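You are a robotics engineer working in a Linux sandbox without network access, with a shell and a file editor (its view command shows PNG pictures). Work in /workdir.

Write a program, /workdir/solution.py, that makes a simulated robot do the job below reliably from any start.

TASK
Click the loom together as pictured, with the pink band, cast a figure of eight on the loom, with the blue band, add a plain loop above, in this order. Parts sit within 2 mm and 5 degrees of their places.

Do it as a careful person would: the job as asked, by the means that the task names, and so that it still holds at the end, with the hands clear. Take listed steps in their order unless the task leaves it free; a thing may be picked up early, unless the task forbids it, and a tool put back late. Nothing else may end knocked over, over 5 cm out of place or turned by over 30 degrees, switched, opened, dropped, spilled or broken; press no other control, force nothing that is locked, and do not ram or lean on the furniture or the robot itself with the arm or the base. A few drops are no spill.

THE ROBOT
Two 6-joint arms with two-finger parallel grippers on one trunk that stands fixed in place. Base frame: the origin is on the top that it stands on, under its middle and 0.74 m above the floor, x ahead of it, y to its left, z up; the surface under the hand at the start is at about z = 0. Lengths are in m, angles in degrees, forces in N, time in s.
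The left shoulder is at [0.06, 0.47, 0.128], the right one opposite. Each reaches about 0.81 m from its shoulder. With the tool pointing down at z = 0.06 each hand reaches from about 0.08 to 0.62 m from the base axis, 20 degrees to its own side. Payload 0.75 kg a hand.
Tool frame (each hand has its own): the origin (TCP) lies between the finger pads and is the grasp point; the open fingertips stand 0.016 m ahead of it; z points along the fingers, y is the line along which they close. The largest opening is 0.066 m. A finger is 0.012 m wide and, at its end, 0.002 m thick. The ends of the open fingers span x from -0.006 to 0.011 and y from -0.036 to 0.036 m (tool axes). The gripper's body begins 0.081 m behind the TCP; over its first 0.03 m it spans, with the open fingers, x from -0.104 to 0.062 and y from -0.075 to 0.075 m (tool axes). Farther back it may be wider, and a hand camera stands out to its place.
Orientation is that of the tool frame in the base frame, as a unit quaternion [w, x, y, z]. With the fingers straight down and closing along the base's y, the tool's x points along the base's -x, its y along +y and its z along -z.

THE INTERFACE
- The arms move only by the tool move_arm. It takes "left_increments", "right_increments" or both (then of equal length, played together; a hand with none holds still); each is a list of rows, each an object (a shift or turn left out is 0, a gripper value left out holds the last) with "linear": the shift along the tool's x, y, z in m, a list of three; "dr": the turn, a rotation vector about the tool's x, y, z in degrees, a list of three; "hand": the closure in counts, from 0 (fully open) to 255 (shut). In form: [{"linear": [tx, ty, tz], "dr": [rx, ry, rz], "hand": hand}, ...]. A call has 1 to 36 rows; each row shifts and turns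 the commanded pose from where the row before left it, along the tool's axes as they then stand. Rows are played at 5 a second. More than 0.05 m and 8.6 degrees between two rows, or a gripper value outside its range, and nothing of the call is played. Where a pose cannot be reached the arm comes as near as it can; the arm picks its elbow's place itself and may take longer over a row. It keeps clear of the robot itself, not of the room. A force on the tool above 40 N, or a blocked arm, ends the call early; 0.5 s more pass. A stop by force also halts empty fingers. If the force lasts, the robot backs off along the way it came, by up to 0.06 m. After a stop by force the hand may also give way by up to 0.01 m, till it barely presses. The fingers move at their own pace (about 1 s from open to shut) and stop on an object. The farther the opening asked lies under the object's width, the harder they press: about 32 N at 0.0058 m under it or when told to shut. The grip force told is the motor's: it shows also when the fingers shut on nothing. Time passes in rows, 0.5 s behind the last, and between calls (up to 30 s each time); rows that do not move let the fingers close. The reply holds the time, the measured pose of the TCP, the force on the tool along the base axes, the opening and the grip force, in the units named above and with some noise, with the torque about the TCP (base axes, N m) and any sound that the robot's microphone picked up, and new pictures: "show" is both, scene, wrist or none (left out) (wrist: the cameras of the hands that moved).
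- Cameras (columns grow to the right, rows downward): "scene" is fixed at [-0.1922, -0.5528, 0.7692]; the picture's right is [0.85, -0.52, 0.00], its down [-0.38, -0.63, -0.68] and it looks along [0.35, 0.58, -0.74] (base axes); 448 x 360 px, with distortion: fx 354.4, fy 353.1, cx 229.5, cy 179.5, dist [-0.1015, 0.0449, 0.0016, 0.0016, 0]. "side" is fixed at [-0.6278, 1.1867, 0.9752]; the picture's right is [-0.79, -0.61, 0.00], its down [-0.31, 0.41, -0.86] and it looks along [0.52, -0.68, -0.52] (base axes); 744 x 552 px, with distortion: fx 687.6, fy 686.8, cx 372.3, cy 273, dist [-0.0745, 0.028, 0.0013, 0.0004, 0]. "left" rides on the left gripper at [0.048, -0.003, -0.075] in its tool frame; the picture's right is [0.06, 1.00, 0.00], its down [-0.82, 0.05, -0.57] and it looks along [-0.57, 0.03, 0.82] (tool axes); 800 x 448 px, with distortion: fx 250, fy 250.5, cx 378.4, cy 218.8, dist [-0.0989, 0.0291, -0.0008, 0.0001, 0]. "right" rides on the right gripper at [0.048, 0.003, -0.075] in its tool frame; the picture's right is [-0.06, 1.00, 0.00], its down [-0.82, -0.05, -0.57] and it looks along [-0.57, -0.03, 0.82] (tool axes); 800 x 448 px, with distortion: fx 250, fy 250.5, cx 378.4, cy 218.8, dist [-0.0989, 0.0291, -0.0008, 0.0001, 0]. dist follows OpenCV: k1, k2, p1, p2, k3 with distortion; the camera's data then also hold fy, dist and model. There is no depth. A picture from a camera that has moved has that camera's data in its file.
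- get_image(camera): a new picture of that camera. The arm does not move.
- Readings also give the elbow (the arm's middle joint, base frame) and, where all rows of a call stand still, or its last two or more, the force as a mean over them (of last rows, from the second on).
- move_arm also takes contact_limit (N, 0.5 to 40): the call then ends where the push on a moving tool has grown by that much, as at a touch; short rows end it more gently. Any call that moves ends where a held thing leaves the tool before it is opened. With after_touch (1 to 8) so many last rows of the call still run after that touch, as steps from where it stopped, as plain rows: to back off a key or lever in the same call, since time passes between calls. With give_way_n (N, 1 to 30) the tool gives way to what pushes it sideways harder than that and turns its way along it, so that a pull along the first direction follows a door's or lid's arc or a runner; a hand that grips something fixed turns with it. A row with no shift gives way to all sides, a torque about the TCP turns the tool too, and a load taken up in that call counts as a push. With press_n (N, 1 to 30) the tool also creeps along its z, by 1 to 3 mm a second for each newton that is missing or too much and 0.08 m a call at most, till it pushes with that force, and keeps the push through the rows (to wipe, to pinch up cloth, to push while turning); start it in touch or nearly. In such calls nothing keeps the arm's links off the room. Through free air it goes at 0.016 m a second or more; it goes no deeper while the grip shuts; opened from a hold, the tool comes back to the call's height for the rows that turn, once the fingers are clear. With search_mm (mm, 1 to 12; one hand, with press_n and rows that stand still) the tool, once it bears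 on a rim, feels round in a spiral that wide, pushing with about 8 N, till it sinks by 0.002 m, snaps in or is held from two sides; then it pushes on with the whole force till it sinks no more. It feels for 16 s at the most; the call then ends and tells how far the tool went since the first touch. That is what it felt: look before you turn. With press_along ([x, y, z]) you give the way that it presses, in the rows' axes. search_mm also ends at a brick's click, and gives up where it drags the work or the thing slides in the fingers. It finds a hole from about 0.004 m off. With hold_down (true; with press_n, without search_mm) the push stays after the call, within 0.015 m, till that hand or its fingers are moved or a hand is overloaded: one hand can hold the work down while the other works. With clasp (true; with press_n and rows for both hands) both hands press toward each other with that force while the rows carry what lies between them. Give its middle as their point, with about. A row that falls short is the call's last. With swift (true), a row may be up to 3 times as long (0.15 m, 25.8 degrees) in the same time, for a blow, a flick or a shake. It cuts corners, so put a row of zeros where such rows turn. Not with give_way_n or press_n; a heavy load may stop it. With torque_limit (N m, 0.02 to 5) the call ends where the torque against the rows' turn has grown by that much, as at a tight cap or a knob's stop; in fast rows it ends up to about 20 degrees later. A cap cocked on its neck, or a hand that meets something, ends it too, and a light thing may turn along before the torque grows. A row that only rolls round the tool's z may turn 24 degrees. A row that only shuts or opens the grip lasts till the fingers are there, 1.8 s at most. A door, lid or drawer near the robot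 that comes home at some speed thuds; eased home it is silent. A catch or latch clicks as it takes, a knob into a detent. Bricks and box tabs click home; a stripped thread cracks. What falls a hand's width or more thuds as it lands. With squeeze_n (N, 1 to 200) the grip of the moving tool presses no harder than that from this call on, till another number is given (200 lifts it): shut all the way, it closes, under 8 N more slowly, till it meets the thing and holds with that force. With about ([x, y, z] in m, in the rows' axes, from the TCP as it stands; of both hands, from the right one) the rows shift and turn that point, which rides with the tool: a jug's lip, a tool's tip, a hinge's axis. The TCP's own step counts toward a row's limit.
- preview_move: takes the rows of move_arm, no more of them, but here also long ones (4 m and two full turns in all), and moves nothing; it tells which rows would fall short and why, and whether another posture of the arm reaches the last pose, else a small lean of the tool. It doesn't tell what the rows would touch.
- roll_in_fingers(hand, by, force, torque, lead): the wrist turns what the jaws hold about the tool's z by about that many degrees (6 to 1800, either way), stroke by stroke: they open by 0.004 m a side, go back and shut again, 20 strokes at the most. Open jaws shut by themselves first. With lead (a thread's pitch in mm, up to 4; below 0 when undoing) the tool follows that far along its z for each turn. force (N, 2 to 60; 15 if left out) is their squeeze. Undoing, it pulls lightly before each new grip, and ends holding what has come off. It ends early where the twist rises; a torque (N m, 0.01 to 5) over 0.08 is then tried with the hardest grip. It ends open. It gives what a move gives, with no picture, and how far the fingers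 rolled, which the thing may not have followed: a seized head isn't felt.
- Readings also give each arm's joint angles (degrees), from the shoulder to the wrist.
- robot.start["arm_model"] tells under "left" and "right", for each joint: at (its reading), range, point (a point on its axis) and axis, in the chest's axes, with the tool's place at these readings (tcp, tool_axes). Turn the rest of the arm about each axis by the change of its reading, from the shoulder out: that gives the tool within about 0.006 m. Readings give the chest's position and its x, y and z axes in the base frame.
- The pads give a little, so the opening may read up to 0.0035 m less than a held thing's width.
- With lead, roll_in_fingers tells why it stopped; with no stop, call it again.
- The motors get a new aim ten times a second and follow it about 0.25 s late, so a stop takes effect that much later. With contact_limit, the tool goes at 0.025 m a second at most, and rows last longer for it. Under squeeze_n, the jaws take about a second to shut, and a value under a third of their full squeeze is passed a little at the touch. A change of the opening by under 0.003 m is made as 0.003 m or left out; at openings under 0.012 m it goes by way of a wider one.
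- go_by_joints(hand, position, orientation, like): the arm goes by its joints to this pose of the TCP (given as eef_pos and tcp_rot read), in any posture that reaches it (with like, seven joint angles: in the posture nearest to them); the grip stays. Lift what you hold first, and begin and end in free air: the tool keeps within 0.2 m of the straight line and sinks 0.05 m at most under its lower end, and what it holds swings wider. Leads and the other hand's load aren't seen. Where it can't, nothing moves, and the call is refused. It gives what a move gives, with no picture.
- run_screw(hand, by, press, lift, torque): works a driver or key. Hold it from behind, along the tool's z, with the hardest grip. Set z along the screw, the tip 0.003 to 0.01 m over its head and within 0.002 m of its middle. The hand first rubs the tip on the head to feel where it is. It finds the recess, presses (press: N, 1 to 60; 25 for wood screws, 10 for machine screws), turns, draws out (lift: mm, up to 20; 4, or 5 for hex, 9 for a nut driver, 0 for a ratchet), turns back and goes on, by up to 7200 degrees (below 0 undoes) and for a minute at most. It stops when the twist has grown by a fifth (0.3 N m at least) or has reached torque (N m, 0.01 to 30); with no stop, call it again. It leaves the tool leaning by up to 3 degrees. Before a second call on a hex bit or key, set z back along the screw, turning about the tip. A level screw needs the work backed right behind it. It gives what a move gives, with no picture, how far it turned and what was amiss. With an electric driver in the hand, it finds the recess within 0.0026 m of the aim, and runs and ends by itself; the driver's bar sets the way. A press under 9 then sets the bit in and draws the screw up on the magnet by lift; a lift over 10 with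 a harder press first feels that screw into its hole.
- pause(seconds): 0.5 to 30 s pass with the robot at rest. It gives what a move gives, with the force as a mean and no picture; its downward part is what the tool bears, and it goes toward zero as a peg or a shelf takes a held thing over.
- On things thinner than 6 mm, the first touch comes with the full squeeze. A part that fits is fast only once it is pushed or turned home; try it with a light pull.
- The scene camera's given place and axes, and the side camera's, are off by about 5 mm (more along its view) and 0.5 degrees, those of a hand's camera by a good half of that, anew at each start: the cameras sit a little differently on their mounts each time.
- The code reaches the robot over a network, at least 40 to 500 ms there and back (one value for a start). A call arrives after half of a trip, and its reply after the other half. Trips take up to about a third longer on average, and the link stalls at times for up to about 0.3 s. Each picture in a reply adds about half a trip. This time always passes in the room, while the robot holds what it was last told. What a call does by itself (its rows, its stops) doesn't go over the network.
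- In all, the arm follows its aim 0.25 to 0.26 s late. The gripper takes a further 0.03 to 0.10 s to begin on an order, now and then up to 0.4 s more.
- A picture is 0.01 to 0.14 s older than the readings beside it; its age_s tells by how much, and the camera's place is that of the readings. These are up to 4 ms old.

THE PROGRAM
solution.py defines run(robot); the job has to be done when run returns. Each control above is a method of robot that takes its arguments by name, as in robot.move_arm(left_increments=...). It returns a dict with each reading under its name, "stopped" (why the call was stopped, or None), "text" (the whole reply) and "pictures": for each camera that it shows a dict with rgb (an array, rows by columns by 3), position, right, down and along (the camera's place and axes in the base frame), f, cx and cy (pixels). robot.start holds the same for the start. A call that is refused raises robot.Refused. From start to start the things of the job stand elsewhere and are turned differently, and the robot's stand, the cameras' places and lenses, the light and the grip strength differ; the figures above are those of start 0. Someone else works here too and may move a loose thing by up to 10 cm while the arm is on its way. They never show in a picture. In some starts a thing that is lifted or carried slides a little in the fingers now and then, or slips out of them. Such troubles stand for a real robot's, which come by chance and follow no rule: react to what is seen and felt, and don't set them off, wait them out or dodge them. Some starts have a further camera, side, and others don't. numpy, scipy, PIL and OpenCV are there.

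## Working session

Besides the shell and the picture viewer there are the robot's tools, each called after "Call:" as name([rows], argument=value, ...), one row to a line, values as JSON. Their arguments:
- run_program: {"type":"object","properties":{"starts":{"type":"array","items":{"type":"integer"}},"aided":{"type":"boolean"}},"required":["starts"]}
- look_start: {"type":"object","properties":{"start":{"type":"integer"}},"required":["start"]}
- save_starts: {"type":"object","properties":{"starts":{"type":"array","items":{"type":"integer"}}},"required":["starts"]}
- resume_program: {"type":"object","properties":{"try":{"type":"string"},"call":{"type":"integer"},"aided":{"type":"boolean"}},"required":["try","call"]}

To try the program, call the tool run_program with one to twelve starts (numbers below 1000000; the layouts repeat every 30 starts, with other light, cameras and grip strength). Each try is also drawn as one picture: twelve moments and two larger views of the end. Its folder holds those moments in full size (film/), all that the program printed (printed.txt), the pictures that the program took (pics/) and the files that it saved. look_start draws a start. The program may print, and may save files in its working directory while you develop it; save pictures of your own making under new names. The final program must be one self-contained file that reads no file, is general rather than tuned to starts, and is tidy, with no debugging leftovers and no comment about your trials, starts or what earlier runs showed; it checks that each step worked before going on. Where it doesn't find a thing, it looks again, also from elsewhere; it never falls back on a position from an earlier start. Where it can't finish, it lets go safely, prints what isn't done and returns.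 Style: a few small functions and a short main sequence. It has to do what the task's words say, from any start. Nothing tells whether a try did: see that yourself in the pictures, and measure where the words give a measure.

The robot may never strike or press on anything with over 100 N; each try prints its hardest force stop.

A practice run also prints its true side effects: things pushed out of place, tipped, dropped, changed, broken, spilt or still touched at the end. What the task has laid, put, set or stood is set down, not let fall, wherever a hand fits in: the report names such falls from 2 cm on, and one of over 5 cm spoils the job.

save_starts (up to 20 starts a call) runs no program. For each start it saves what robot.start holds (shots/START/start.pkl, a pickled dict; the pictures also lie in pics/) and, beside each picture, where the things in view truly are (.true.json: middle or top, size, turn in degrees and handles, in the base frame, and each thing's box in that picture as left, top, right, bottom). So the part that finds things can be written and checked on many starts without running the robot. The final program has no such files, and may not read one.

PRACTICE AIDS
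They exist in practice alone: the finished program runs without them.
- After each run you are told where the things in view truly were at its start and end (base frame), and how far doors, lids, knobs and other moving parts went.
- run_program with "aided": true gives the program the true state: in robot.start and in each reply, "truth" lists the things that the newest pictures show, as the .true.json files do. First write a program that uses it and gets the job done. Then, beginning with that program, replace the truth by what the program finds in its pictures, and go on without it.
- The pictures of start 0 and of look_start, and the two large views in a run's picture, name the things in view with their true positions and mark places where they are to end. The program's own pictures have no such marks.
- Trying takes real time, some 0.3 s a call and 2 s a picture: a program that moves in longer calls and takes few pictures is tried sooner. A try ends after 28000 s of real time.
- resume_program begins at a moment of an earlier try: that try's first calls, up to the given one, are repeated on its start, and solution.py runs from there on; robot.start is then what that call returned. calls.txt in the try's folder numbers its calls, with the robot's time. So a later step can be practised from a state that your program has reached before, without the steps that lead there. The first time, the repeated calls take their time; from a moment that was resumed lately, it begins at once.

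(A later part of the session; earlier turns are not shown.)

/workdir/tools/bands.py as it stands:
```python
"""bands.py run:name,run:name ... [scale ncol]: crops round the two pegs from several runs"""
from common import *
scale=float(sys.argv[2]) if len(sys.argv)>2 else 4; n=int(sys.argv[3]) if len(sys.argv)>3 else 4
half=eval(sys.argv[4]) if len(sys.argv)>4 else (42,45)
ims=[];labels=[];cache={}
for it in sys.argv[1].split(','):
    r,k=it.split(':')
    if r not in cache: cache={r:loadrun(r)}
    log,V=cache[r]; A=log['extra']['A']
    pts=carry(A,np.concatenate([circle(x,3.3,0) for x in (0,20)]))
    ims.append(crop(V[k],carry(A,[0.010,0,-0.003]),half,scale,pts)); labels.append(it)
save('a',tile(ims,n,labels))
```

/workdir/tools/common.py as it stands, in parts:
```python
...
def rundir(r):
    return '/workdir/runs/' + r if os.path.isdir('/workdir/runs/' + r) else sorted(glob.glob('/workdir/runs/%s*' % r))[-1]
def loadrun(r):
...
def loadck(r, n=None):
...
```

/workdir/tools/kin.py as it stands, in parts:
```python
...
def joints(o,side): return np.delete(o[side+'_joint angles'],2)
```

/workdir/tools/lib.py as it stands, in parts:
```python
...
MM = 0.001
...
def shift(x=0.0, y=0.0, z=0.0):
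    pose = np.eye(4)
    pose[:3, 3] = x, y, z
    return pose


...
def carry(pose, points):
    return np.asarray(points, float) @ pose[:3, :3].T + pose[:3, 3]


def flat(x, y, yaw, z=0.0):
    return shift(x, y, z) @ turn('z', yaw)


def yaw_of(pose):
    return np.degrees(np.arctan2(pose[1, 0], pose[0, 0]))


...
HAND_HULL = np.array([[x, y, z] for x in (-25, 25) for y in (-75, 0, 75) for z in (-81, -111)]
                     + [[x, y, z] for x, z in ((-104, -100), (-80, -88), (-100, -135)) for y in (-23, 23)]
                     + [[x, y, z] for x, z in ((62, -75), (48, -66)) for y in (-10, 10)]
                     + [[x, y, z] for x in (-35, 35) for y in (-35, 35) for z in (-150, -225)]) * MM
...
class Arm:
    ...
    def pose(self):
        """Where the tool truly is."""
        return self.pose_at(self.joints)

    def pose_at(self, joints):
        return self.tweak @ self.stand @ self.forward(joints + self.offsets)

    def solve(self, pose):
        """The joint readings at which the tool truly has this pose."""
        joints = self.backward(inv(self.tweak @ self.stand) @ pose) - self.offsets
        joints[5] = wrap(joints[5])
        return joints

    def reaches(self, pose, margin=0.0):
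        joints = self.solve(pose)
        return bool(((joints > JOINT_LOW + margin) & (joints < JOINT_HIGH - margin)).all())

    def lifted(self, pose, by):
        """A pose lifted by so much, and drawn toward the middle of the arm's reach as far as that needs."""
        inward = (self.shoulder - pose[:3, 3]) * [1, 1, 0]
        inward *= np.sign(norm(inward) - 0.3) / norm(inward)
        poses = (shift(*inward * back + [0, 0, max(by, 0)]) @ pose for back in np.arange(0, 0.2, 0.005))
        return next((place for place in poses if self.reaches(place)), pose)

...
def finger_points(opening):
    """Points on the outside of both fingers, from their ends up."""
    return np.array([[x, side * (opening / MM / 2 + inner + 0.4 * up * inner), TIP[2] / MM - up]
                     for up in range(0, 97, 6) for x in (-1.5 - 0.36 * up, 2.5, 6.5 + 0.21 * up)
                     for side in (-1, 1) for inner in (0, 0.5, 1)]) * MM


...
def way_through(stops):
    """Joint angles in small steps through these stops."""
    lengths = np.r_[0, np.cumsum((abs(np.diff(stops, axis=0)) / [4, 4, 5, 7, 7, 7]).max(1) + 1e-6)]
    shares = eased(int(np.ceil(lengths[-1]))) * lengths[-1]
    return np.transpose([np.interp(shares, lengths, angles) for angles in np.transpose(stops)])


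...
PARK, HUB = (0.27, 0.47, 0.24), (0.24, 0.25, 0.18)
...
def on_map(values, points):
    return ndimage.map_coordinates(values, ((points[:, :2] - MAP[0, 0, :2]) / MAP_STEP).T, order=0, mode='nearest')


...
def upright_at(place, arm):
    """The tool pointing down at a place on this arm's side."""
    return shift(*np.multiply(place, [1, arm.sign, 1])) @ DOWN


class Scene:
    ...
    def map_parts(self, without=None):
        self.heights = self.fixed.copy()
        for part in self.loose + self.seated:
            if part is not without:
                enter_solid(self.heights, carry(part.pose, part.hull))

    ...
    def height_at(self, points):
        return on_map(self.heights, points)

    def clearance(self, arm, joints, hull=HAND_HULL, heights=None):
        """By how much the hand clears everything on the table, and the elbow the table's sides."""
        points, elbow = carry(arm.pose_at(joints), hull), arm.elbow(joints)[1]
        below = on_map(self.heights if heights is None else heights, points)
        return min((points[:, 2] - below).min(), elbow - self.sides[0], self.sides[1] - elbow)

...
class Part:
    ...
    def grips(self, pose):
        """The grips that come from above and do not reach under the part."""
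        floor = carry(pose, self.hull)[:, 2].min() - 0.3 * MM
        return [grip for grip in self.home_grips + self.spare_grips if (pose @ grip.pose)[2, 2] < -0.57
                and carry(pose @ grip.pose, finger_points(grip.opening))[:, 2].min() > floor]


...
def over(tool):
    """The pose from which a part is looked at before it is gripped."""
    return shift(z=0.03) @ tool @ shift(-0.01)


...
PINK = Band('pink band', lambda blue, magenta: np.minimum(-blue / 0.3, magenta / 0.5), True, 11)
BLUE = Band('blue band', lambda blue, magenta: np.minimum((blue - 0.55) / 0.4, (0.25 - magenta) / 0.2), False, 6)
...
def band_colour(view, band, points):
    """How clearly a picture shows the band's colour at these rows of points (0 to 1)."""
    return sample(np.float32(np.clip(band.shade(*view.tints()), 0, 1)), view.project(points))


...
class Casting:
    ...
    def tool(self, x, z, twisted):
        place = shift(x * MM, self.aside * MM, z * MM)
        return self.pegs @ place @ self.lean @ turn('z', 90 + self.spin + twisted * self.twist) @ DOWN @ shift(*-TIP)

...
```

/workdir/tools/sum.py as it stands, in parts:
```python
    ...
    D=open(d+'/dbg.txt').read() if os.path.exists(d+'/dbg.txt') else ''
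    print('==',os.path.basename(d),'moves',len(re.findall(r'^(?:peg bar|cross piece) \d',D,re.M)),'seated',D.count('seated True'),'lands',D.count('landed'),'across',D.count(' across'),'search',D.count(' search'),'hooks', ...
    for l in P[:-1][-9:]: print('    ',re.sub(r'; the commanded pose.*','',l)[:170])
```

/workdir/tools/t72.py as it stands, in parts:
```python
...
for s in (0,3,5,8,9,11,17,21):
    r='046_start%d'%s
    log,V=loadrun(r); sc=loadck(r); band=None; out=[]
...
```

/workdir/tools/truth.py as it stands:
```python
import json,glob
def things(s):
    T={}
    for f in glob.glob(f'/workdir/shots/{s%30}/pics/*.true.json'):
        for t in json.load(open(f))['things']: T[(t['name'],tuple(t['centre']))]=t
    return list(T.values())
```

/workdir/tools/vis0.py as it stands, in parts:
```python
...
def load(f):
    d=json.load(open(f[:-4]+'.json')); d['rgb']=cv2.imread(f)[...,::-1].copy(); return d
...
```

```bash
cd /workdir && for s in 0 3 5 8 9 11 17 21; do echo "== $s" $(grep -A400 "^pink band" runs/046_start$s/dbg.txt | grep "band right\|ring \|band -2 9\|  down" | sed 's/strands//; s/band -2 9//; s/  */ /g' | awk '/down/{print "dn",$3,$4,$5; next} /ring/{print $NF,$(NF-1); next} {print}' | cut -c1-44 | head -14 | tr '\n' '|'); done; python tools/bands.py 046_start0:l42,046_start0:l49,046_start3:l29,046_start8:l28,046_start9:l76,046_start9:l81,046_start11:l46,046_start11:l55,046_start17:l60,046_start17:l66 2.4 5 "(48,56)"
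```

```text
== 0 pink band right 15 -180 [ 16.7 -90. ]|] 24.3|24.27] [-0.35|dn [-0.17 -0.3 0.44]| l41 pink 1.0 [-6.6 10.4]|blue band right 15 -180 [ 16.7 -90. ]|-26.25] -0.5|] -27.|dn [-0.67 -0.34 0.45]| l49 blue 1.0 [-5.8 11.6]|
== 3 pink band right 0 -180 [ 16.7 -90. ]|25.28] 0.07|25.05] [-0.27|dn [ 0.12 -0.65|dn [-0.81 -1.57 -0.38]|dn [-0.89 -1.28 -2.38]| l30 pink 0.95 [-4.6 10. ]| l32 pink 1.0 [-10.8 6.8]|
== 5 pink band right 15 -180 [ 16.7 -90. ]|24.66] [-0.16|24.44] [-0.44|dn [ 0.27 -0.14| l43 pink 1.0 [-7.2 9.2]|
== 8 pink band right 0 -180 [ 16.7 -90. ]|25.53] 0.2|25.55] 0.24|dn [-0.14 -0.18 0.22]| l29 pink 1.0 [-7.8 8.2]|
== 9 pink band right 30 -180 [ 16.7 -90. ]|25.12] 0.2|24.66] 0.16|dn [-0.49 0.33 0.12]| l76 pink 1.0 [-6.4 6.6]|blue band right 30 -180 [ 16.7 -90. ]|-27.22] -0.09|-26.81] -0.09|dn [-1.21 -1.04 -1.68]|dn [-1.86 -1.57 -0.09]|dn [-0.32 -0.34 0.25]| l81 blue 1.0 [-7.6 7.4]|
== 11 pink band right 15 -180 [ 16.7 -90. ]|24.67] 0.3|23.93] 0.17|dn [-0.8 0.09 -0.67]| l48 pink 0.99 [-1. 9.2]| l50 pink 1.0 [-8.2 6. ]|blue band right 15 -180 [ 16.7 -90. ]|-27.02] 0.|-28.3] 0.|dn [ 0.06 -0.51| l55 blue 1.0 [-6. 11.8]|
== 17 pink band right 15 -180 [ 16.7 -90. ]|25.69] 0.29|24.58] 0.1|dn [0.23 0.69 0.54]| l52 pink 1.0 [-2.4 11.4]| l60 pink 1.0 [-9.8 6. ]|blue band right 15 -180 [ 16.7 -90. ]|-26.47] 0.|-27.01] -0.16|dn [-0.99 -1.35 -0.15]|dn [-0.07 0.19 0.21]| l66 blue 1.0 [-8.2 9.2]|
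== 21 pink band right 15 -180 [ 16.7 -90. ]|27.47] [-0.27|30.47] [-0.27|dn [0.56 0.62 0.09]| l64 pink 1.0 [-4.4 3. ]| l66 pink 1.0 [-2.8 14. ]| l76 pink 1.0 [-5.6 1.2]| l88 pink 1.0 [-1.8 14.4]| l90 pink 1.0 [-11. 4.4]| l92 pink 1.0 [-4. 7.8]|blue band right 15 -180 [ 16.7 -90. ]|-25.78] -0.54|-24.83] -0.39|dn [-1.09 -0.03 -0.39]|
```

```bash
cd /workdir && cat > tools/t73.py <<'E'
from common import *
import re
for s in (0,3,5,8,9,11,17,21):
    r='046_start%d'%s
    log,V=loadrun(r); A=log['extra']['A']; T=dict(log['truth']); n=0
    for l in open(rundir(r)+'/dbg.txt'):
        m=re.match(r'    on (\w+) (\w+)',l)
        if m:
            v=V[m[1]]; band=PINK if m[2]=='pink' else BLUE
            pts=np.moveaxis(np.mgrid[-3.3:-3,-1.5:1.6:0.5,-18:8:0.25][:,0],0,-1)
            c=band_colour(v,band,carry(A,pts*MM)).mean(0); z=pts[0,c>max(0.15,0.7*c.max()),2]
            t=[t for t in T[v.call] if t['name']==band.name][0]
            def ed(x,z):
                p=np.moveaxis(np.mgrid[x-0.5:x+0.6:0.5,-15:15:0.2,z:z+0.5][...,0],0,-1); c=band_colour(v,band,carry(A,p*MM)).mean(0); a=p[0,c>max(.2,.4*c.max()),1]
                return a[[0,-1]] if len(a) else np.zeros(2)
            print(s,m[1],m[2],'rear %.1f (%.2f)'%(z.mean() if len(z) else 9,c.max()),'true %.0f'%(t['centre'][2]*1e3-36.6),ed(4,-.8*band.depth),ed(17,-.8*band.depth),((inv(A)@v.pose)[:3,3]/MM).round() if n==0 else ''); n+=1
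E
python tools/t73.py
```

```text
0 l44 pink rear -13.4 (0.90) true -9 [-2.8  2.4] [-4.6  0. ] [-45.  -2. 104.]
0 l47 pink rear -10.9 (0.79) true -12 [-2.4  2. ] [-4.   4.8] 
0 l48 pink rear -10.5 (0.98) true -12 [-2.  2.] [-3.8  4. ] 
0 l54 blue rear -1.0 (0.47) true -4 [-2.8  5.2] [-5.   6.6] 
0 l55 blue rear -0.2 (0.37) true -1 [-1.2  4.8] [-3.6  4.4] 
0 l55 pink rear -14.5 (0.83) true -13 [0.8 2.2] [0. 0.] 
3 l34 pink rear -11.4 (0.90) true -10 [-2.4  2.6] [-4.2  4.6] [-44.  -2. 103.]
3 l35 pink rear -13.0 (0.97) true -11 [-2.   2.6] [-4.2  3.6] 
5 l46 pink rear -14.9 (0.97) true -8 [-3.   2.2] [-2.2  4.8] [-44.   1. 104.]
5 l47 pink rear -12.6 (0.94) true -8 [-1.6  2. ] [-2.2  3.8] 
8 l31 pink rear -14.4 (0.57) true -10 [0.6 2.4] [-4.2 -0.8] [-43.  -1. 102.]
8 l33 pink rear -14.4 (0.67) true -10 [0.4 2.6] [-4.   0.4] 
8 l36 pink rear -14.4 (0.63) true -10 [-2.8  2.2] [-4.4  1.8] 
8 l37 pink rear -15.1 (0.79) true -10 [-2.   2.4] [-3.4  0.2] 
9 l79 pink rear -11.0 (0.96) true -11 [-3.2  2.2] [-4.8  3.4] [-47.  -2.  99.]
9 l80 pink rear -13.1 (0.97) true -12 [-2.8  2.8] [-4.   3.6] 
9 l83 blue rear 9.0 (0.04) true -7 [-5.2  4.4] [-6.4  5.2] 
9 l84 blue rear -8.4 (0.16) true -7 [-4.8  4.2] [-4.2  4.2] 
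9 l84 pink rear -15.0 (0.92) true -12 [-2.2  2. ] [1.6 2.4] 
11 l53 pink rear -7.1 (0.78) true -11 [-2.2  2. ] [-4.4  4.6] [-46.   1. 104.]
11 l54 pink rear -7.7 (0.93) true -12 [-2.2  2.2] [-3.8  3.8] 
11 l57 blue rear 9.0 (0.09) true -6 [-4.6  5. ] [-5.   6.6] 
11 l58 pink rear -12.4 (0.89) true -12 [-1.4  2. ] [2.  2.6] 
17 l54 pink rear -6.8 (0.85) true -11 [-2.2  2.2] [-4.4  4.8] [-45.  -2. 101.]
17 l62 pink rear -14.8 (0.81) true -10 [-2.4  2.2] [-0.8  4.4] 
17 l64 pink rear -5.4 (0.84) true -10 [-2.6  2.8] [-3.8  4.8] 
17 l65 pink rear -7.7 (0.85) true -10 [-2.  3.] [-3.8  4.2] 
17 l68 blue rear 0.1 (0.17) true -6 [-4.4  5.4] [-5.4  7.2] 
17 l69 pink rear 7.4 (0.67) true -11 [-1.6  2.6] [0. 0.] 
21 l69 pink rear -14.2 (0.54) true -9 [-2.6  2.8] [0.  3.8] [-42.   1. 105.]
21 l71 pink rear -17.8 (0.46) true -10 [-3.4  4.2] [-0.6  4. ] 
21 l74 pink rear -15.5 (0.63) true -11 [-2.8  4. ] [1.8 4. ] 
21 l79 pink rear -3.5 (0.93) true -9 [-5.   4.8] [-5.   5.8] 
21 l81 pink rear -6.1 (0.89) true -10 [-2.6  4.2] [-5.   5.2] 
21 l83 pink rear -11.6 (0.95) true -10 [-2.6  4.4] [-4.8  5.4] 
21 l85 pink rear -11.2 (0.97) true -10 [-2.6  4.6] [-4.8  5.4] 
21 l87 pink rear -2.9 (0.83) true -9 [-2.4  4.6] [-4.6  5.4] 
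21 l96 pink rear -3.8 (0.83) true -10 [-2.8  2.4] [-4.2  4. ] 
21 l97 pink rear -8.1 (0.98) true -7 [-3.   2.8] [-3.6  3.4] 
21 l102 blue rear -8.5 (0.47) true -6 [-5.2  5. ] [-6.2  7.6] 
21 l103 pink rear 7.5 (0.26) true -8 [-2.4  2.4] [-3.4  1.8] 
21 l103 blue rear -8.9 (0.56) true -7 [-5.   4.2] [3. 4.] 
```

```bash
cd /workdir && cat > tools/t74.py <<'E'
from common import *
import re
for s in (0,3,5,8,9,11,17,21):
    r='046_start%d'%s
    log,V=loadrun(r); A=log['extra']['A']; out=[]
    for l in open(rundir(r)+'/dbg.txt'):
        m=re.match(r'    on (\w+) (\w+)',l)
        if m:
            v=V[m[1]]; band=PINK if m[2]=='pink' else BLUE
            pts=np.moveaxis(np.mgrid[-2:0.6:0.5,-2.4:2.5:0.3,0.6:1][...,0],0,-1)
            c=band_colour(v,band,carry(A,pts*MM)).max(1).min(0)
            out.append('%s%s %.2f'%(m[1],m[2][0],c))
    print(s,*out)
E
python tools/t74.py
```

```text
0 l44p 0.32 l47p 0.38 l48p 0.35 l54b 0.85 l55b 0.44 l55p 0.40
3 l34p 0.23 l35p 0.21
5 l46p 0.53 l47p 0.49
8 l31p 0.34 l33p 0.26 l36p 0.44 l37p 0.09
9 l79p 0.51 l80p 0.45 l83b 0.00 l84b 0.00 l84p 0.17
11 l53p 0.55 l54p 0.51 l57b 0.00 l58p 0.16
17 l54p 0.29 l62p 0.83 l64p 0.24 l65p 0.16 l68b 0.00 l69p 0.18
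21 l69p 0.32 l71p 0.00 l74p 0.03 l79p 0.00 l81p 0.67 l83p 0.72 l85p 0.74 l87p 0.73 l96p 0.17 l97p 0.00 l102b 0.00 l103p 0.00 l103b 0.00
```

```bash
cd /workdir && for s in 0 3 5 6 8 9 11 13 17 21; do echo "== $s"; awk '/^(cross piece|peg bar) [123] /{n++; last=$1" "$3" "$4} /^TROUBLE/{print "  move",n,last,substr($0,1,150)}' runs/046_start$s/dbg.txt; awk '/^(cross piece|peg bar) [123] /{n++} END{print "  moves",n}' runs/046_start$s/dbg.txt; done
```

```text
== 0
  moves 14
== 3
  move 11 peg 2 left TROUBLE 639 the left arm was stopped (stopped in row 6 (left hand): the held thing left the tool; the commanded pose is now the measured one) 0.001 [3
  moves 13
== 5
  moves 12
== 6
  move 1 cross 1 left TROUBLE 207 a cross piece was not where it had been 0.066 [354.76 199.78  41.1 ] 
  move 5 cross 2 right TROUBLE 414 the right arm was stopped (stopped in row 1 (right hand): the held thing left the tool; the commanded pose is now the measured one) 0.0222
  move 8 peg 2 left TROUBLE 579 the left arm was stopped (stopped in row 7 (left hand): the held thing left the tool; the commanded pose is now the measured one) 0.0 [223
  moves 16
== 8
  move 1 cross 1 right TROUBLE 196 a cross piece was not where it had been 0.066 [ 258.96 -414.54   57.55] 
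  move 14 peg 1 right TROUBLE 854 a peg bar was missed 0.0219 [ 109.94 -155.58   54.11] 
  moves 16
== 9
  move 1 cross 1 left TROUBLE 230 a cross piece was missed 0.026 [128.93 -57.38  55.88] 
  move 14 peg 3 left TROUBLE 936 a peg bar was missed 0.0341 [356.07 110.1   53.86] 
  move 16 peg 2 left TROUBLE 1049 the left arm was stopped (stopped in row 10 (left hand): the held thing left the tool; the commanded pose is now the measured one) 0.0047
  moves 18
== 11
  move 5 peg 2 left TROUBLE 377 a peg bar was not where it had been 0.0659 [105.68 159.1   62.14] 
  moves 14
== 13
  move 1 cross 1 left TROUBLE 286 the left arm was stopped (stopped in row 3 (left hand): the held thing left the tool; the commanded pose is now the measured one) 0.0 [191
  move 9 peg 2 left TROUBLE 777 the left arm was stopped (stopped in row 10 (left hand): the held thing left the tool; the commanded pose is now the measured one) 0.005 [
  moves 9
== 17
  move 4 cross 1 right TROUBLE 316 a cross piece was missed 0.026 [76.46 83.43 57.61] 
  move 6 peg 1 left TROUBLE 432 the left arm was stopped (stopped in row 4 (left hand): the held thing left the tool; the commanded pose is now the measured one) 0.0 [145
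  move 10 peg 2 left TROUBLE 709 the left arm was stopped (stopped in row 7 (left hand): the held thing left the tool; the commanded pose is now the measured one) 0.0079 [
  moves 17
== 21
  move 15 peg 2 left TROUBLE 947 the left arm was stopped (stopped in row 10 (left hand): the held thing left the tool; the commanded pose is now the measured one) 0.005 [
  moves 17
```

```bash
cd /workdir && cat tools/calls.py | head -30; for p in "13 777" "9 1049" "21 947" "17 709" "3 639" "6 579"; do set -- $p; echo "== $1"; grep -B7 "^TROUBLE $2" runs/046_start$1/dbg.txt | grep "peg bar\|gripped\|down" | cut -c1-140; python tools/calls.py 046_start$1 $(($2-4)) $2 | cut -c1-170; done
```

```text
"""calls.py run first last: one line a call"""
from common import *
log=pickle.load(open(rundir(sys.argv[1])+'/log.pkl','rb'))
for i,(k,kw,o) in enumerate(log['calls']):
    if int(sys.argv[2])<=i+1<=int(sys.argv[3]):
        side='left' if 'left_increments' in kw else 'right'
        if k!='move_arm': print(i+1,k,o['text'][:100].replace('\n',' ')); continue
        extra=[l for l in o['text'].split('\n') if 'short' in l or 'heard' in l or 'stopped' in l or 'reach' in l]
        print(i+1,side[0],len(kw[side+'_increments']),(np.array(o[side+'_eef_pos'])*1e3).round(1),np.delete(o[side+'_joint angles'],2),o[side+'_wrist_force'],o[side+'_width'],[e[:160] for e in extra] or '')
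== 13
  ck put down 727
peg bar 2 left [219.92  36.18] -> [208.  20.] -90.0 tilt 47.0 J3 99.0 762
  down 3 [ 0.79 -0.26 -0.66] [0.07 0.07 0.06] [-1.6 -2.8  0.5]
  gripped 0.0242 [-0.25 -0.37  0.96  0.09  0.06  0.03] [0.04 1.11 0.04]
773 l 3 [191.8  24.2  16.9] [ 92.4  33.1  98.2 -56.6  63.9 129.6] [-0.5, 1.9, 0.1] 0.0242 
774 l 6 [191.6  25.7  36. ] [ 92.4  30.9  97.6 -55.3  66.1 126.2] [0.1, 0.1, -2.5] 0.0242 
775 l 2 [191.4  22.6  43.2] [ 92.4  30.   97.6 -55.4  65.7 126.8] [-0.7, -3.1, -0.3] 0.0242 
776 preview_move every row is in reach
777 l 13 [214.   55.3  11.6] [71.5 38.1 76.8 -4.2 83.3 86.9] [-0.9, 2.4, 1.3] 0.005 ['stopped in row 10 (left hand): the held thing left the tool; the commanded pose is n
== 9
  ck put down 1016
peg bar 2 left [219.81  37.49] -> [208.  20.] -90.0 tilt 47.0 J3 100.0 1031
  down 6 [ 0.89 -0.32 -0.2 ] [-0.07 -0.2   0.08] [-0.3  1.   1.3]
  gripped 0.0242 [-0.22 -0.04  0.68 -0.13 -0.15 -0.14] [ 0.08 -1.41 -0.06]
1045 l 1 [199.7  34.8  16.9] [ 91.   32.1  99.3 -54.9  64.  123. ] [0.7, -1.1, 0.0] 0.0343 
1046 l 3 [199.7  35.   17. ] [ 91.   32.1  99.3 -54.9  64.  123.1] [0.3, -3.1, 0.3] 0.0242 
1047 l 6 [198.5  35.6  41.7] [ 91.1  29.   98.9 -53.5  66.1 119.9] [0.7, 0.2, -3.4] 0.0242 
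1048 preview_move every row is in reach
1049 l 13 [212.7  56.8  14.8] [68.7 38.6 75.5  2.2 85.5 76.9] [-1.2, 1.7, 0.1] 0.0047 ['stopped in row 10 (left hand): the held thing left the tool; the commanded pose is
== 21
  ck put down 914
peg bar 2 left [219.79  52.19] -> [208.  20.] -90.0 tilt 47.0 J3 104.0 929
  down 6 [-0.59 -0.66  0.42] [ 0.31  0.07 -0.29] [-0.4  0.2  0.1]
  gripped 0.0241 [ 0.52 -0.33 -0.85  0.21  0.21 -0.29] [ 0.15  0.57 -0.09]
943 l 1 [195.2  53.9  13. ] [ 90.8  29.6 103.7 -53.2  62.1 124.8] [0.6, 1.3, 0.1] 0.0342 
944 l 3 [194.9  54.   13.1] [ 90.8  29.6 103.6 -53.   62.1 125. ] [0.4, 2.1, 0.3] 0.0241 
945 l 6 [194.7  54.8  35.5] [ 90.8  26.8 103.  -51.3  64.5 121.5] [0.0, 0.4, -2.9] 0.0241 
946 preview_move every row is in reach
947 l 13 [212.4  62.8  15.4] [69.  36.7 78.6  1.1 83.2 79.5] [-1.2, -0.9, 3.3] 0.005 ['stopped in row 10 (left hand): the held thing left the tool; the commanded pose is 
== 17
  ck before peg bar 2 649
peg bar 2 left [273.8   27.98] -> [208. -12.] -90.0 tilt 42.0 J3 114.0 679
  down 4 [ 0.68 -1.1   2.03] [ 0.13  0.19 -0.04] [-2.3  2.1  4.4]
  gripped 0.0235 [ 2.71 -1.76 -1.1   0.25  0.3   0.  ] [-0.48 -0.35  1.69]
705 l 3 [275.1  53.   13.4] [ 49.9  22.7 114.1  67.4  34.4  71.2] [-0.5, -0.3, 2.4] 0.0235 
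706 l 6 [274.2  53.6  34.4] [ 49.9  19.8 113.4  62.4  36.2  77.4] [-1.6, -0.1, -3.1] 0.0235 
707 preview_move every row is in reach
708 l 35 [222.4 -17.2 128.4] [  57.2   51.5   39.5   43.   111.1 -101.8] [-3.4, 5.1, -1.2] 0.0235 
709 l 7 [217.2 -10.7  45.7] [  57.8   56.5   46.2   39.8  105.6 -122.3] [1.7, -2.4, 1.2] 0.0079 ['stopped in row 7 (left hand): the held thing left the tool; the commande
== 3
  ck before peg bar 4 615
peg bar 2 left [342.03 179.84] -> [224. -92.] 90.0 tilt 47.0 J3 67.0 628
  down 2 [-0.79  0.44  0.33] [-0.14 -0.16 -0.26] [-2.   2.2  3.1]
  gripped 0.0241 [-1.   -0.19  0.57 -0.22 -0.23 -0.34] [ 2.05 -1.1   0.45]
635 l 2 [360.8 184.1  21.5] [  32.9   47.8   67.6   23.5  106.  -149.1] [0.1, 0.3, 0.6] 0.0342 
636 l 2 [360.4 184.4  18.8] [  32.9   48.1   67.6   23.5  105.9 -149.1] [-2.0, 2.2, 3.1] 0.0342 
637 l 1 [360.4 184.3  18.8] [  32.9   48.1   67.6   23.5  105.9 -149. ] [2.6, -1.6, 1.3] 0.0342 
638 l 3 [360.1 184.1  18.8] [  32.9   48.1   67.7   23.6  105.9 -149. ] [2.0, -2.1, 0.8] 0.0241 
639 l 6 [359.3 184.3  44.1] [  32.9   45.8   67.1   24.1  108.8 -147.5] [-1.0, -0.4, -1.2] 0.001 ['stopped in row 6 (left hand): the held thing left the tool; the command
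== 6
  ck before peg bar 1 533
peg bar 2 left [262.77 339.62] -> [240. 212.] 0.0 tilt 47.0 J3 139.0 566
  down 2 [ 0.48 -0.5   0.49] [-0.13  0.11 -0.09] [0.4 2.5 3.2]
  gripped 0.024 [-0.59 -1.33 -0.06 -0.13  0.05 -0.12] [-0.56  0.86  0.01]
575 l 1 [245.7 321.5  17.3] [ 71.8  10.2 139.4 -46.1  64.7 151.9] [-1.1, 0.0, -1.4] 0.0338 
576 l 3 [246.2 321.3  17.2] [ 71.8  10.2 139.3 -46.1  64.7 151.9] [-0.8, 1.2, 0.2] 0.024 
577 l 6 [246.9 319.2  43. ] [ 71.7   5.1 138.3 -44.5  68.5 147. ] [-0.2, 0.0, -2.1] 0.024 
578 preview_move every row is in reach
579 l 22 [223.1 328.1 103.3] [ 66.2 -10.2 133.4 -28.   78.4 127.1] [0.9, -0.1, 0.4] 0.0 ['heard: thud', 'stopped in row 7 (left hand): the held thing left the tool; the c
```

```bash
cd /workdir && cat > tools/t75.py <<'E'
from common import *
for s in (0,3,5,6,8,9,11,13,17,21):
    log=pickle.load(open(rundir('046_start%d'%s)+'/log.pkl','rb'))
    for t in log['trace']:
        if t[0]=='travel' and min(t[2][1:-1] or [99])<3: print(s,t[1],t[2],t[3])
E
python tools/t75.py | cut -c1-200
```

```text
3 372 [52, 50, 49, 47, 46, 45, 44, 44, 44, 45, 46, 47, 49, 35, 21, 1, -23] 69
5 704 [35, 57, 72, 72, 71, 71, 71, 72, 74, 78, 82, 88, 95, 104, 114, 125, 137, 150, 146, 136, 116, 81, 73, 65, 57, 50, 44, 41, 58, 52, -811, -831] 177
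8 91 [224, 220, 216, 212, 208, 203, 199, 194, 189, 185, 180, 175, 159, 154, 158, 161, 163, 164, 170, 168, 167, 66, 39, 14, -12, -25] 239
9 1048 [7, -7, -20, -32, -42, -50, -55, -47, -46, -41, -33, -21, -5, 14, 25] 46
9 1126 [27, 47, 49, 38, 39, 44, 49, 54, 60, 77, 85, 99, 115, 125, 137, 148, 145, 124, 100, 90, 68, 54, 46, 39, 33, 27, 36, 43, 38, -816, -833] 176
13 187 [36, 74, 87, 93, 109, 116, 123, 125, 128, 130, 133, 137, 140, 142, 147, 147, 145, 142, 140, 138, 140, 143, 147, 151, 153, 150, 147, 144, 141, 138, 136, 114, 101, -750, -780, -782, 105, 117, 115
13 193 [67, 106, 146, 165, 167, 156, 146, -714, -711, 147, 160, 178, 183, 178, 172, 166, 161, 156, 152, 148, 144, 142, 140, 138, 138, 138, 139, 141, 144, 148, 153, 158, 165, 172, 180, 189, 194] 240
13 776 [19, -6, -19, -31, -42, -50, -48, -46, -45, -41, -32, -20, -5, 14, 25] 45
17 128 [144, 136, 127, 120, 114, 108, 103, 99, 96, 94, 93, 92, 92, 93, 95, 97, 100, 104, 108, 106, 100, 87, 78, 74, 66, -788, -793, -799, -807] 238
17 136 [-791, -783, -780, -777, 86, 94, 100, 107, 114, 110, 106, 103, 101, 99, 97, 97, 101, 106, 112, 118, 125, 132, 140, 136, 128, 82, -783, -817, -822, -814, -804, -800, -805, 99, 96] 180
17 147 [102, 136, 156, -743, -750, -749, -757, -768, -774, -755, 112, 152, 144, 137, 129, 123, 116, 110, 105, 101, 97, 95, 94, 95, 95, 97, 100, 103, 108, 113, 119, 126, 134, 143, 148] 240
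17 494 [19, 32, 44, 56, 66, 33, 11, 19, 26, 32, 102, 107, 108, 104, 102, 99, 98, 96, 97, 98, 101, 103, 106, 110, 114, 109, 103, 97, 90, 84, -777, -782, -791, -807] 177
17 502 [-791, -783, -780, -776, 88, 94, 101, 107, 114, 110, 107, 103, 101, 99, 97, 97, 101, 106, 112, 118, 125, 132, 140, 144, 128, 82, -789, -817, -816, -808, -804, -800, -805, 90, 87] 180
17 506 [110, 145, 165, -742, -741, -747, -770, -781, -780, -744, 112, 150, 143, 135, 128, 122, 116, 110, 105, 101, 97, 95, 94, 93, 92, 92, 91, 90, 90, 89, 89, 89, 89, 88, 88, 89, 89, 87, 87, 88, 87, 8
17 520 [-970, -959, -943, -929, -915, -903, -893, -886, -880, 28, 43, 79, 86, 95, 104, 104, 101, 98, 96, 99, 101, 104, 99, 92, 88, 84, 76, 78, 63, 58, 51, 43, 33, 32, 25] 180
17 569 [49, 64, 76, 85, 92, 98, 102, 106, 106, 104, 102, 101, 99, 98, 97, 98, 103, 108, 115, 122, 125, 117, 109, 101, 92, 83, 37, -853, -872] 178
21 946 [4, -9, -22, -34, -44, -51, -50, -48, -47, -42, -34, -21, -5, 14, 25] 47
21 997 [222, 217, 212, 208, 203, 198, 193, 188, 184, 179, 175, 170, 166, 162, 157, 153, 143, 119, 112, 101, 99, 98, 118, 88, 46, 9, -27, -44] 238
21 1011 [38, 81, 90, 93, 100, 107, 113, 118, 122, 125, 151, 151, 142, 119, 108, 103, 99, 95, 113, 114, 122, 89, 44, 8, -27, -44] 179
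21 1023 [-25, -1, 46, 43, 45, 51, 57, 63, 78, 82, 101, 109, 121, 132, 144, 149, 126, 102, 92, 70, 55, 47, 39, 33, 27, 36, 42, 38, -816, -832] 177
```

```bash
cd /workdir && cat > tools/t76.py <<'E'
from common import *
log=pickle.load(open(rundir('046_start13')+'/log.pkl','rb'))
sc=loadck('046_start13',727); arm=sc.arms[0]
arm.joints=np.delete(log['calls'][774][2]['left_joint angles'],2); arm.width=.024
part=min([p for p in sc.loose],key=lambda p:norm(p.middle[:2]-[.22,.036])); sc.map_parts(without=part)
held=inv(arm.pose)@shift(z=.025)@part.pose; arm.load=carry(held,part.hull)
goal=shift(z=.025)@flat(.208,.02,-90)@inv(held)
last=arm.solve(goal); print(arm.joints,last,sc.board[:2,3])
hub = np.r_[arm.solve(upright_at(HUB, arm))[:5], (arm.joints[5] + last[5]) / 2]
routes = [[last]]
for middle, height in product(([], [hub]), (0.055, 0.07, 0.085, 0.105, 0.13, 0.18)):
    up, down = (arm.solve(arm.lifted(pose, height - pose[2, 3])) for pose in (arm.pose, goal))
    routes.append([up, *middle, down, last])
hull = np.r_[HAND_HULL, finger_points(arm.width), finger_points(0), arm.load]
heights = ndimage.maximum_filter(sc.heights, 15)
for r in routes:
    way = way_through([arm.joints, *r]); room = np.array([sc.clearance(arm, j, hull, heights) for j in way])
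    print(round((np.maximum(20 - room / MM, 0) ** 2).sum()), (room/MM).round().astype(int).tolist())
way = way_through([arm.joints, *routes[4]])
for j in way:
    p=carry(arm.pose_at(j),hull); d=p[:,2]-on_map(heights,p); i=d.argmin()
    if d[i]<0: print(i,len(hull),p[i]/MM,j)
E
python tools/t76.py | cut -c1-220
```

```text
[ 92.4  30.   97.6 -55.4  65.7 126.8] [57.62 48.15 60.97 33.32 97.38 60.26] [0.28 0.02]
35271 [18, -7, -20, -32, -42, -49, -48, -46, -45, -40, -32, -20, -4, 14, 25]
722038 [-816, 12, -2, -14, -25, -34, -34, -34, -35, -34, -28, -20, -8, 8, 26, 25]
703168 [-812, 43, 17, 4, -8, -18, -18, -19, -20, -18, -12, -3, 10, 27, 47, 25]
1345573 [-812, -786, 39, 25, 12, 1, -7, -6, -5, -5, -1, 6, 17, 31, 48, 51, 25]
1320368 [-811, -774, 73, 49, 35, 23, 14, 18, 15, 15, 19, 27, 39, 54, 72, 54, 25]
1891521 [-810, -770, -740, 81, 66, 53, 43, 42, 41, 40, 42, 49, 59, 72, 89, 105, 52, 25]
2348632 [-808, -764, -719, -689, 129, 114, 110, 99, 95, 91, 91, 94, 100, 110, 123, 138, 156, 123, 84, 45, 25]
694760 [-814, 34, 39, 49, 44, 54, 63, 98, 108, 123, 134, 151, 143, 139, 129, 124, 107, 100, 93, 92, 81, 73, 69, 64, 56, 46, 46, 36, 25]
692404 [-812, 49, 47, 56, 65, 59, 67, 76, 110, 125, 135, 151, 144, 140, 131, 126, 110, 104, 98, 97, 88, 85, 81, 72, 65, 66, 57, 48, 25]
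691262 [-811, 70, 62, 64, 71, 64, 71, 78, 112, 125, 134, 149, 145, 142, 134, 130, 114, 109, 104, 103, 95, 93, 90, 82, 76, 78, 69, 52, 25]
1317119 [-810, -772, 82, 76, 81, 87, 78, 83, 115, 121, 134, 147, 152, 144, 137, 134, 120, 116, 112, 113, 105, 104, 102, 97, 90, 94, 87, 55, 25]
1311804 [-810, -770, 114, 100, 97, 99, 96, 91, 94, 124, 134, 139, 151, 146, 141, 140, 139, 126, 123, 126, 120, 122, 117, 117, 113, 118, 113, 106, 52, 25]
1833148 [-807, -761, -714, 151, 141, 133, 131, 123, 113, 112, 138, 143, 151, 153, 150, 148, 151, 141, 142, 147, 147, 147, 152, 154, 155, 153, 161, 158, 127, 86, 45, 25]
27 666 [ 10.04  -4.77 189.05] [ 92.41  28.13  96.63 -54.59  67.48 124.45]
27 666 [ 10.04  -4.29 226.4 ] [ 92.43  24.39  94.7  -52.96  71.05 119.76]
```

```bash
cd /workdir && grep -n "hint\|found\|NO PLAN\|search\|TROUBLE\|^peg\|recognise" runs/046_start6/dbg.txt | cut -c1-175 | awk 'NR>8' | head -70
```

```text
10:  hint [  66.85 -330.46] 151 (array([  68.15, -331.5 ,    4.4 ]), 154, array([0., 0., 1.]))
11: search [array([0.23, 0.03])]
12:  recognise ['l15', 'l16'] [[0.28, 0.32], [0.16, 0.27], [0.2, 0.26], [0.09, 0.22], [0.1, 0.21]]
13:  hint [252. 330.] -44 (array([254.54, 331.6 ,   4.19]), -46, array([-0.  ,  1.  , -0.03]))
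14:  recognise ['l17', 'l18'] [[0.21, 0.28], [0.12, 0.23], [0.13, 0.22], [0.08, 0.21], [0.09, 0.21]]
15:  hint [318. 154.] -36 (array([319.48, 154.81,   4.15]), -35, array([ 0.  ,  1.  , -0.03]))
16:  recognise ['l19', 'l20'] [[0.31, 0.34], [0.2, 0.25], [0.19, 0.23], [0.04, 0.21], [0.09, 0.21]]
17:  hint [ 86. 132.] -28 (array([ 87.54, 131.48,   4.1 ]), -27, array([ 0.  ,  1.  , -0.03]))
18:  recognise ['l21', 'l22'] [[0.03, 0.37], [0.02, 0.31], [0.02, 0.3], [0.04, 0.23], [0.05, 0.23]]
19:  hint [404. 170.] 92 (array([406.95, 167.54,   4.  ]), 90, array([-0.  ,  1.  , -0.03]))
20:found [('c', array([  39.95, -151.77,    4.4 ])), ('c', array([ 138.63, -229.25,    4.4 ])), ('c', array([389.8 ,  85.62,   4.4 ])), ('c', array([  68.15, -331.5 ,    4.4 ]
25:TROUBLE 207 a cross piece was not where it had been 0.066 [354.76 199.78  41.1 ] 
27: search [array([0.39, 0.09])]
28:  recognise ['l26', 'l27'] [[0.92, 0.91], [0.83, 0.68], [0.67, 0.81], [0.68, 0.63]]
29:  hint [392.24  17.5 ] 170 (array([393.48,  17.7 ,   4.4 ]), 167, array([0., 0., 1.]))
87:TROUBLE 414 the right arm was stopped (stopped in row 1 (right hand): the held thing left the tool; the commanded pose is now the measured one) 0.0222 [  72.14 -328.67   21
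93: search [array([ 0.07, -0.33])]
94:  recognise ['r22'] [[0.94], [0.7], [0.88], [0.69]]
95:  hint [  72.16 -321.59] 133 (array([  73.51, -323.3 ,    4.4 ]), 138, array([0., 0., 1.]))
135:peg bar 2 left [262.77 339.62] -> [240. 212.] 0.0 tilt 47.0 J3 139.0 566
140:TROUBLE 579 the left arm was stopped (stopped in row 7 (left hand): the held thing left the tool; the commanded pose is now the measured one) 0.0 [223.86 330.92 103.14] 1,
147: search [array([0.24, 0.35])]
148:  recognise ['l34', 'l35'] [[0.21, 0.34], [0.16, 0.28], [0.16, 0.28], [0.08, 0.21], [0.07, 0.18]]
149:  hint [266. 320.] 104 (array([265.7 , 321.95,   4.09]), 103, array([-0.  ,  1.  , -0.03]))
151:peg bar 2 left [254.49 319.4 ] -> [240. 212.] 180.0 tilt 47.0 J3 114.0 629
158:peg bar 1 left [236.8  213.79] -> [251.54  82.65] -90.0 tilt 0.0 J3 126.0 675
170:peg bar 3 left [326.04 164.25] -> [345.96 158.25] -120.0 tilt 0.0 J3 103.0 740
178:peg bar 2 left [344.3  158.86] -> [304.   4.] 90.0 tilt 47.0 J3 140.0 805
185:peg bar 1 right [302.52   6.16] -> [251.71 -37.35] -90.0 tilt 0.0 J3 64.0 838
199:peg bar 3 left [ 92.81 141.7 ] -> [171.5 100. ] -90.0 tilt 0.0 J3 120.0 887
207:peg bar 2 left [170.22 101.53] -> [160. 100.] -90.0 tilt 47.0 J3 119.0 939
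214:peg bar 1 left [160.79 101.05] -> [218.14  82.6 ] -90.0 tilt 0.0 J3 109.0 965
227:NO PLAN [array([406.95, 167.54,   4.  ])]
229: search [array([0.4 , 0.17])]
230:  recognise ['l58', 'l59'] [[0.05, 0.33], [0.01, 0.29], [0.02, 0.28], [0.04, 0.2], [0.05, 0.2]]
231:  hint [408. 170.] 92 (array([406.47, 167.43,   4.15]), 90, array([-0.  ,  1.  , -0.03]))
```

```bash
cd /workdir && cat tools/hmap.py; cat tools/t33.py; ls runs/046_start6 | tail -8 | tr '\n' ' '; cp runs/046_start6/film/11_*.png v/b.png
```

```text
"""hmap.py runs..: the height maps with the true cards"""
from common import *
from truth import things
ims=[];L=[]
for r in sys.argv[1:]:
    if not glob.glob(rundir(r)+'/ck_*'): continue
    sc=loadck(r,0); im=np.dstack([np.clip(sc.fixed/0.27,0,1)*200+55*(sc.fixed>0),sc.table*90,0*sc.table]).astype(np.uint8)
    for t in things(int(r.split('start')[1])):
        if t['name'][:4] in('cast','leaf'):
            P=carry(flat(*t['centre'][:2],t.get('yaw',t.get('turn'))),np.array([[a*t['size'][0]/2,b*t['size'][1]/2,0] for a,b in((1,1),(1,-1),(-1,-1),(-1,1))]))
            cv2.polylines(im,[np.int32((P[:,1::-1]-MAP[0,0,1::-1])/MAP_STEP)],True,(255,255,255),2)
    ims.append(cv2.resize(im[::-1,::-1],None,fx=0.5,fy=0.5,interpolation=cv2.INTER_AREA)); L.append('%s %s'%(r,np.round(sc.sides,2)))
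save('a',tile(ims,3,L))
from common import *
import time
Scene.permits=lambda *a: True
lib.say=lambda *a: None; lib.search=lambda *a: None
for r in (RUNS if len(sys.argv)<2 else [RUNS[int(i)] for i in sys.argv[1].split(',')]):
    log,V,sc,views=cached(r); t0=time.time(); sc.map_heights(views)
    for a in sc.arms:
        a.open_view=[v for v in views if v.arm.side==a.side][0]; a.tweak=np.eye(4); a.joints=a.solve(upright_at(PARK,a))
    o=''
    for kind in (Cross,Bar):
        hints=kind.spot(sc,views[:12]); o+=' %d hints'%len(hints); tried=[]
        for place in hints:
            p=kind(flat(*place[:2,3],yaw_of(place))@(ON_ITS_SIDE if kind is Bar else np.eye(4)))
            if len(sc.parts(kind))<4 and all((abs(step_between(o_,place)[:2])>[1.8*kind.hull[:,0].max()/MM,16]).any() for o_ in tried):
                sights=carry(place,mirrored([(*(kind.hull[:,:2].max(0)/MM+8),0),(0,0,0)])); w=''
                for side in (1,-1):
                    eyes = [carry(place @ turn('z', yaw) @ turn('x', side * slant), [0, 0, 0.165 * far]) for slant, far in ((45, 1), (35, 1.2)) for yaw in (0, 25, -25)]
                    w+=next((a.side[0] for a in sorted(sc.arms,key=lambda a:norm(a.shoulder-place[:3,3])) if sc.viewpoint(a,eyes,sights) is not None),'-')
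                o+=' '+w; tried.append(place); sc.loose.append(p); sc.map_parts()
    t1=time.time(); o+=' |'
    for name,step,kind,seat in JOB[:8]:
            S=[sc.board@seat@turn('z',a) for a in kind.ways]
            for _ in range(4):
                keep=list(sc.loose)
                try: p,n,m=choose_move(sc,kind,S)
                except Trouble: sc.loose=keep; p=[q for q in keep if type(q) is kind][0]; o+=' NONE%s'%(p.middle/MM).round(); p.pose=S[0]; break
                o+=' %d%s'%(n,m[0].side[0])+(lambda j: '!%d'%j if j<45 else '')(m[0].solve(p.pose@m[1].pose)[2])
                p.pose=m[2]
                if n==1: break
            o+=','; sc.loose.remove(p); sc.seated.append(p)
    print(r,(sc.board[:2,3]/MM).round(),'%.0fs %.0fs'%(t1-t0,time.time()-t1),o,flush=True)
ck_995.pkl dbg.txt film film.png log.pkl pics printed.txt solution.py 
```

View /workdir/v/b.png

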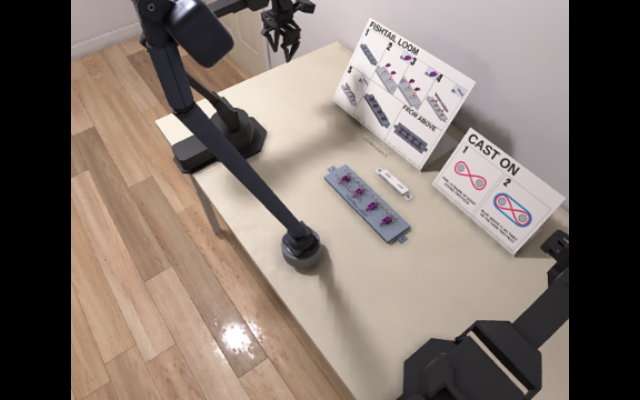

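```bash
cd /workdir && cat > tools/t77.py <<'E'
from common import *
from truth import things
sc=loadck('046_start6'); part=sc.loose[-1]; print(part.middle/MM,yaw_of(part.pose),sc.board[:2,3])
for t in things(6):
    if t['name'][:4] in('cast','leaf'): print(t)
sc.map_parts(without=part)
xs=np.arange(.38,.5,.008); print((xs/MM).round()); 
for y in (.1,.13,.17,.2,.24): print((on_map(sc.fixed,np.c_[xs,0*xs+y])/MM).round())
for grip in part.grips(part.pose):
    arm=sc.arms[0]; tool=part.pose@grip.pose
    f=carry(tool,finger_points(grip.opening))
    print(tool[:3,3].round(3),tool[:3,2].round(2),tool[:3,0].round(1),arm.solve(tool).round(),[round(sc.clearance(arm,arm.solve(p))/MM) if arm.reaches(p,3) else 'x' for p in (tool,over(tool))],round((np.maximum(f[:,2],0)-sc.height_at(f)).min()/MM))
E
python tools/t77.py | cut -c1-200
```

```text
[406.95 167.54   4.  ] 90.46519558378532 [0.23 0.02]
{'name': 'leaflet', 'centre': [0.532, 0.219, 0.133], 'size': [0.42, 0.193, 0.265], 'yaw': -88.0, 'tilt': 0, 'foot_top_z': [0.0, 0.265], 'box': [149, 172, 594, 487]}
{'name': 'cast-on chart', 'centre': [0.499, -0.2, 0.089], 'size': [0.3, 0.133, 0.179], 'yaw': -90.0, 'tilt': 0, 'foot_top_z': [0.0, 0.179], 'box': [-1209, 94, 176, 535]}
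[380. 388. 396. 404. 412. 420. 428. 436. 444. 452. 460. 468. 476. 484. 492.]
[  0.   0.   0.   0.   0.   0.   0.   0.  28.  44.  60.  76.  92. 108. 124.]
[  0.   0.   0.   0.   0.   0.   0.   0.  28.  44.  60.  76.  92. 108. 124.]
[  0.   0.   0.   0.   0.   0.   0.  16.  32.  48.  64.  80.  96. 112. 128.]
[  0.   0.   0.   0.   0.   0.   0.  16.  32.  48.  64.  80.  96. 112. 128.]
[  0.   0.   0.   0.   0.   0.   0.  16.  32.  48.  64.  80.  96. 112. 128.]
[0.42 0.17 0.02] [-0.73 -0.01 -0.68] [ 0.7  0.  -0.7] [  31.   63.   39.   26.  118. -142.] ['x', 'x'] -80
[0.42 0.17 0.01] [-0.67 -0.01 -0.74] [-0.7 -0.   0.7] [ 31.  59.  44.  23. 112.  36.] [-844, -820] -100
[0.41 0.17 0.02] [ 0. -0. -1.] [1. 0. 0.] [  41.   30.   89.    0.   61. -136.] [3, 53] 0
[0.41 0.17 0.02] [ 0. -0. -1.] [-1. -0. -0.] [41. 30. 88.  0. 62. 43.] [-64, -54] 0
[0.42 0.15 0.02] [-0.73 -0.01 -0.68] [ 0.7  0.  -0.7] [  33.   68.   28.   29.  122. -138.] ['x', 'x'] -80
[0.42 0.15 0.01] [-0.67 -0.01 -0.74] [-0.7 -0.   0.7] [ 33.  63.  36.  25. 116.  39.] ['x', 'x'] -100
[0.41 0.15 0.02] [ 0. -0. -1.] [1. 0. 0.] [  43.   32.   85.    0.   63. -134.] [3, 53] 0
[0.41 0.15 0.02] [ 0. -0. -1.] [-1. -0. -0.] [42. 32. 84.  0. 64. 45.] [-64, -54] 0
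[0.42 0.19 0.02] [-0.73 -0.01 -0.68] [ 0.7  0.  -0.7] [  29.   59.   46.   24.  116. -146.] [-855, 'x'] -80
[0.42 0.19 0.01] [-0.67 -0.01 -0.74] [-0.7 -0.   0.7] [ 30.  56.  50.  21. 110.  33.] [-844, -820] -100
[0.41 0.19 0.02] [ 0. -0. -1.] [1. 0. 0.] [  39.   27.   93.    0.   60. -138.] [7, 57] 0
[0.41 0.19 0.02] [ 0. -0. -1.] [-1. -0. -0.] [39. 28. 92.  0. 60. 41.] [-64, -54] 0
[0.42 0.13 0.02] [-0.73 -0.01 -0.68] [ 0.7  0.  -0.7] [nan nan nan nan nan nan] ['x', 'x'] -80
[0.42 0.13 0.01] [-0.67 -0.01 -0.74] [-0.7 -0.   0.7] [ 35.  70.  22.  27. 121.  45.] ['x', 'x'] -100
[0.41 0.13 0.02] [ 0. -0. -1.] [1. 0. 0.] [  45.   34.   80.    0.   65. -133.] [7, 57] 0
[0.41 0.13 0.02] [ 0. -0. -1.] [-1. -0. -0.] [44. 35. 79.  0. 66. 47.] [-60, -50] 0
[0.42 0.21 0.02] [-0.73 -0.01 -0.68] [ 0.7  0.  -0.7] [  28.   56.   52.   23.  114. -149.] [-856, -818] -80
[0.42 0.21 0.01] [-0.67 -0.01 -0.74] [-0.7 -0.   0.7] [ 28.  53.  55.  20. 108.  31.] [-844, -821] -100
[0.41 0.21 0.02] [ 0. -0. -1.] [1. 0. 0.] [  37.   25.   96.    0.   58. -140.] [7, 57] 0
[0.41 0.21 0.02] [ 0. -0. -1.] [-1. -0. -0.] [37. 26. 95.  0. 59. 39.] [-64, -54] 0
```

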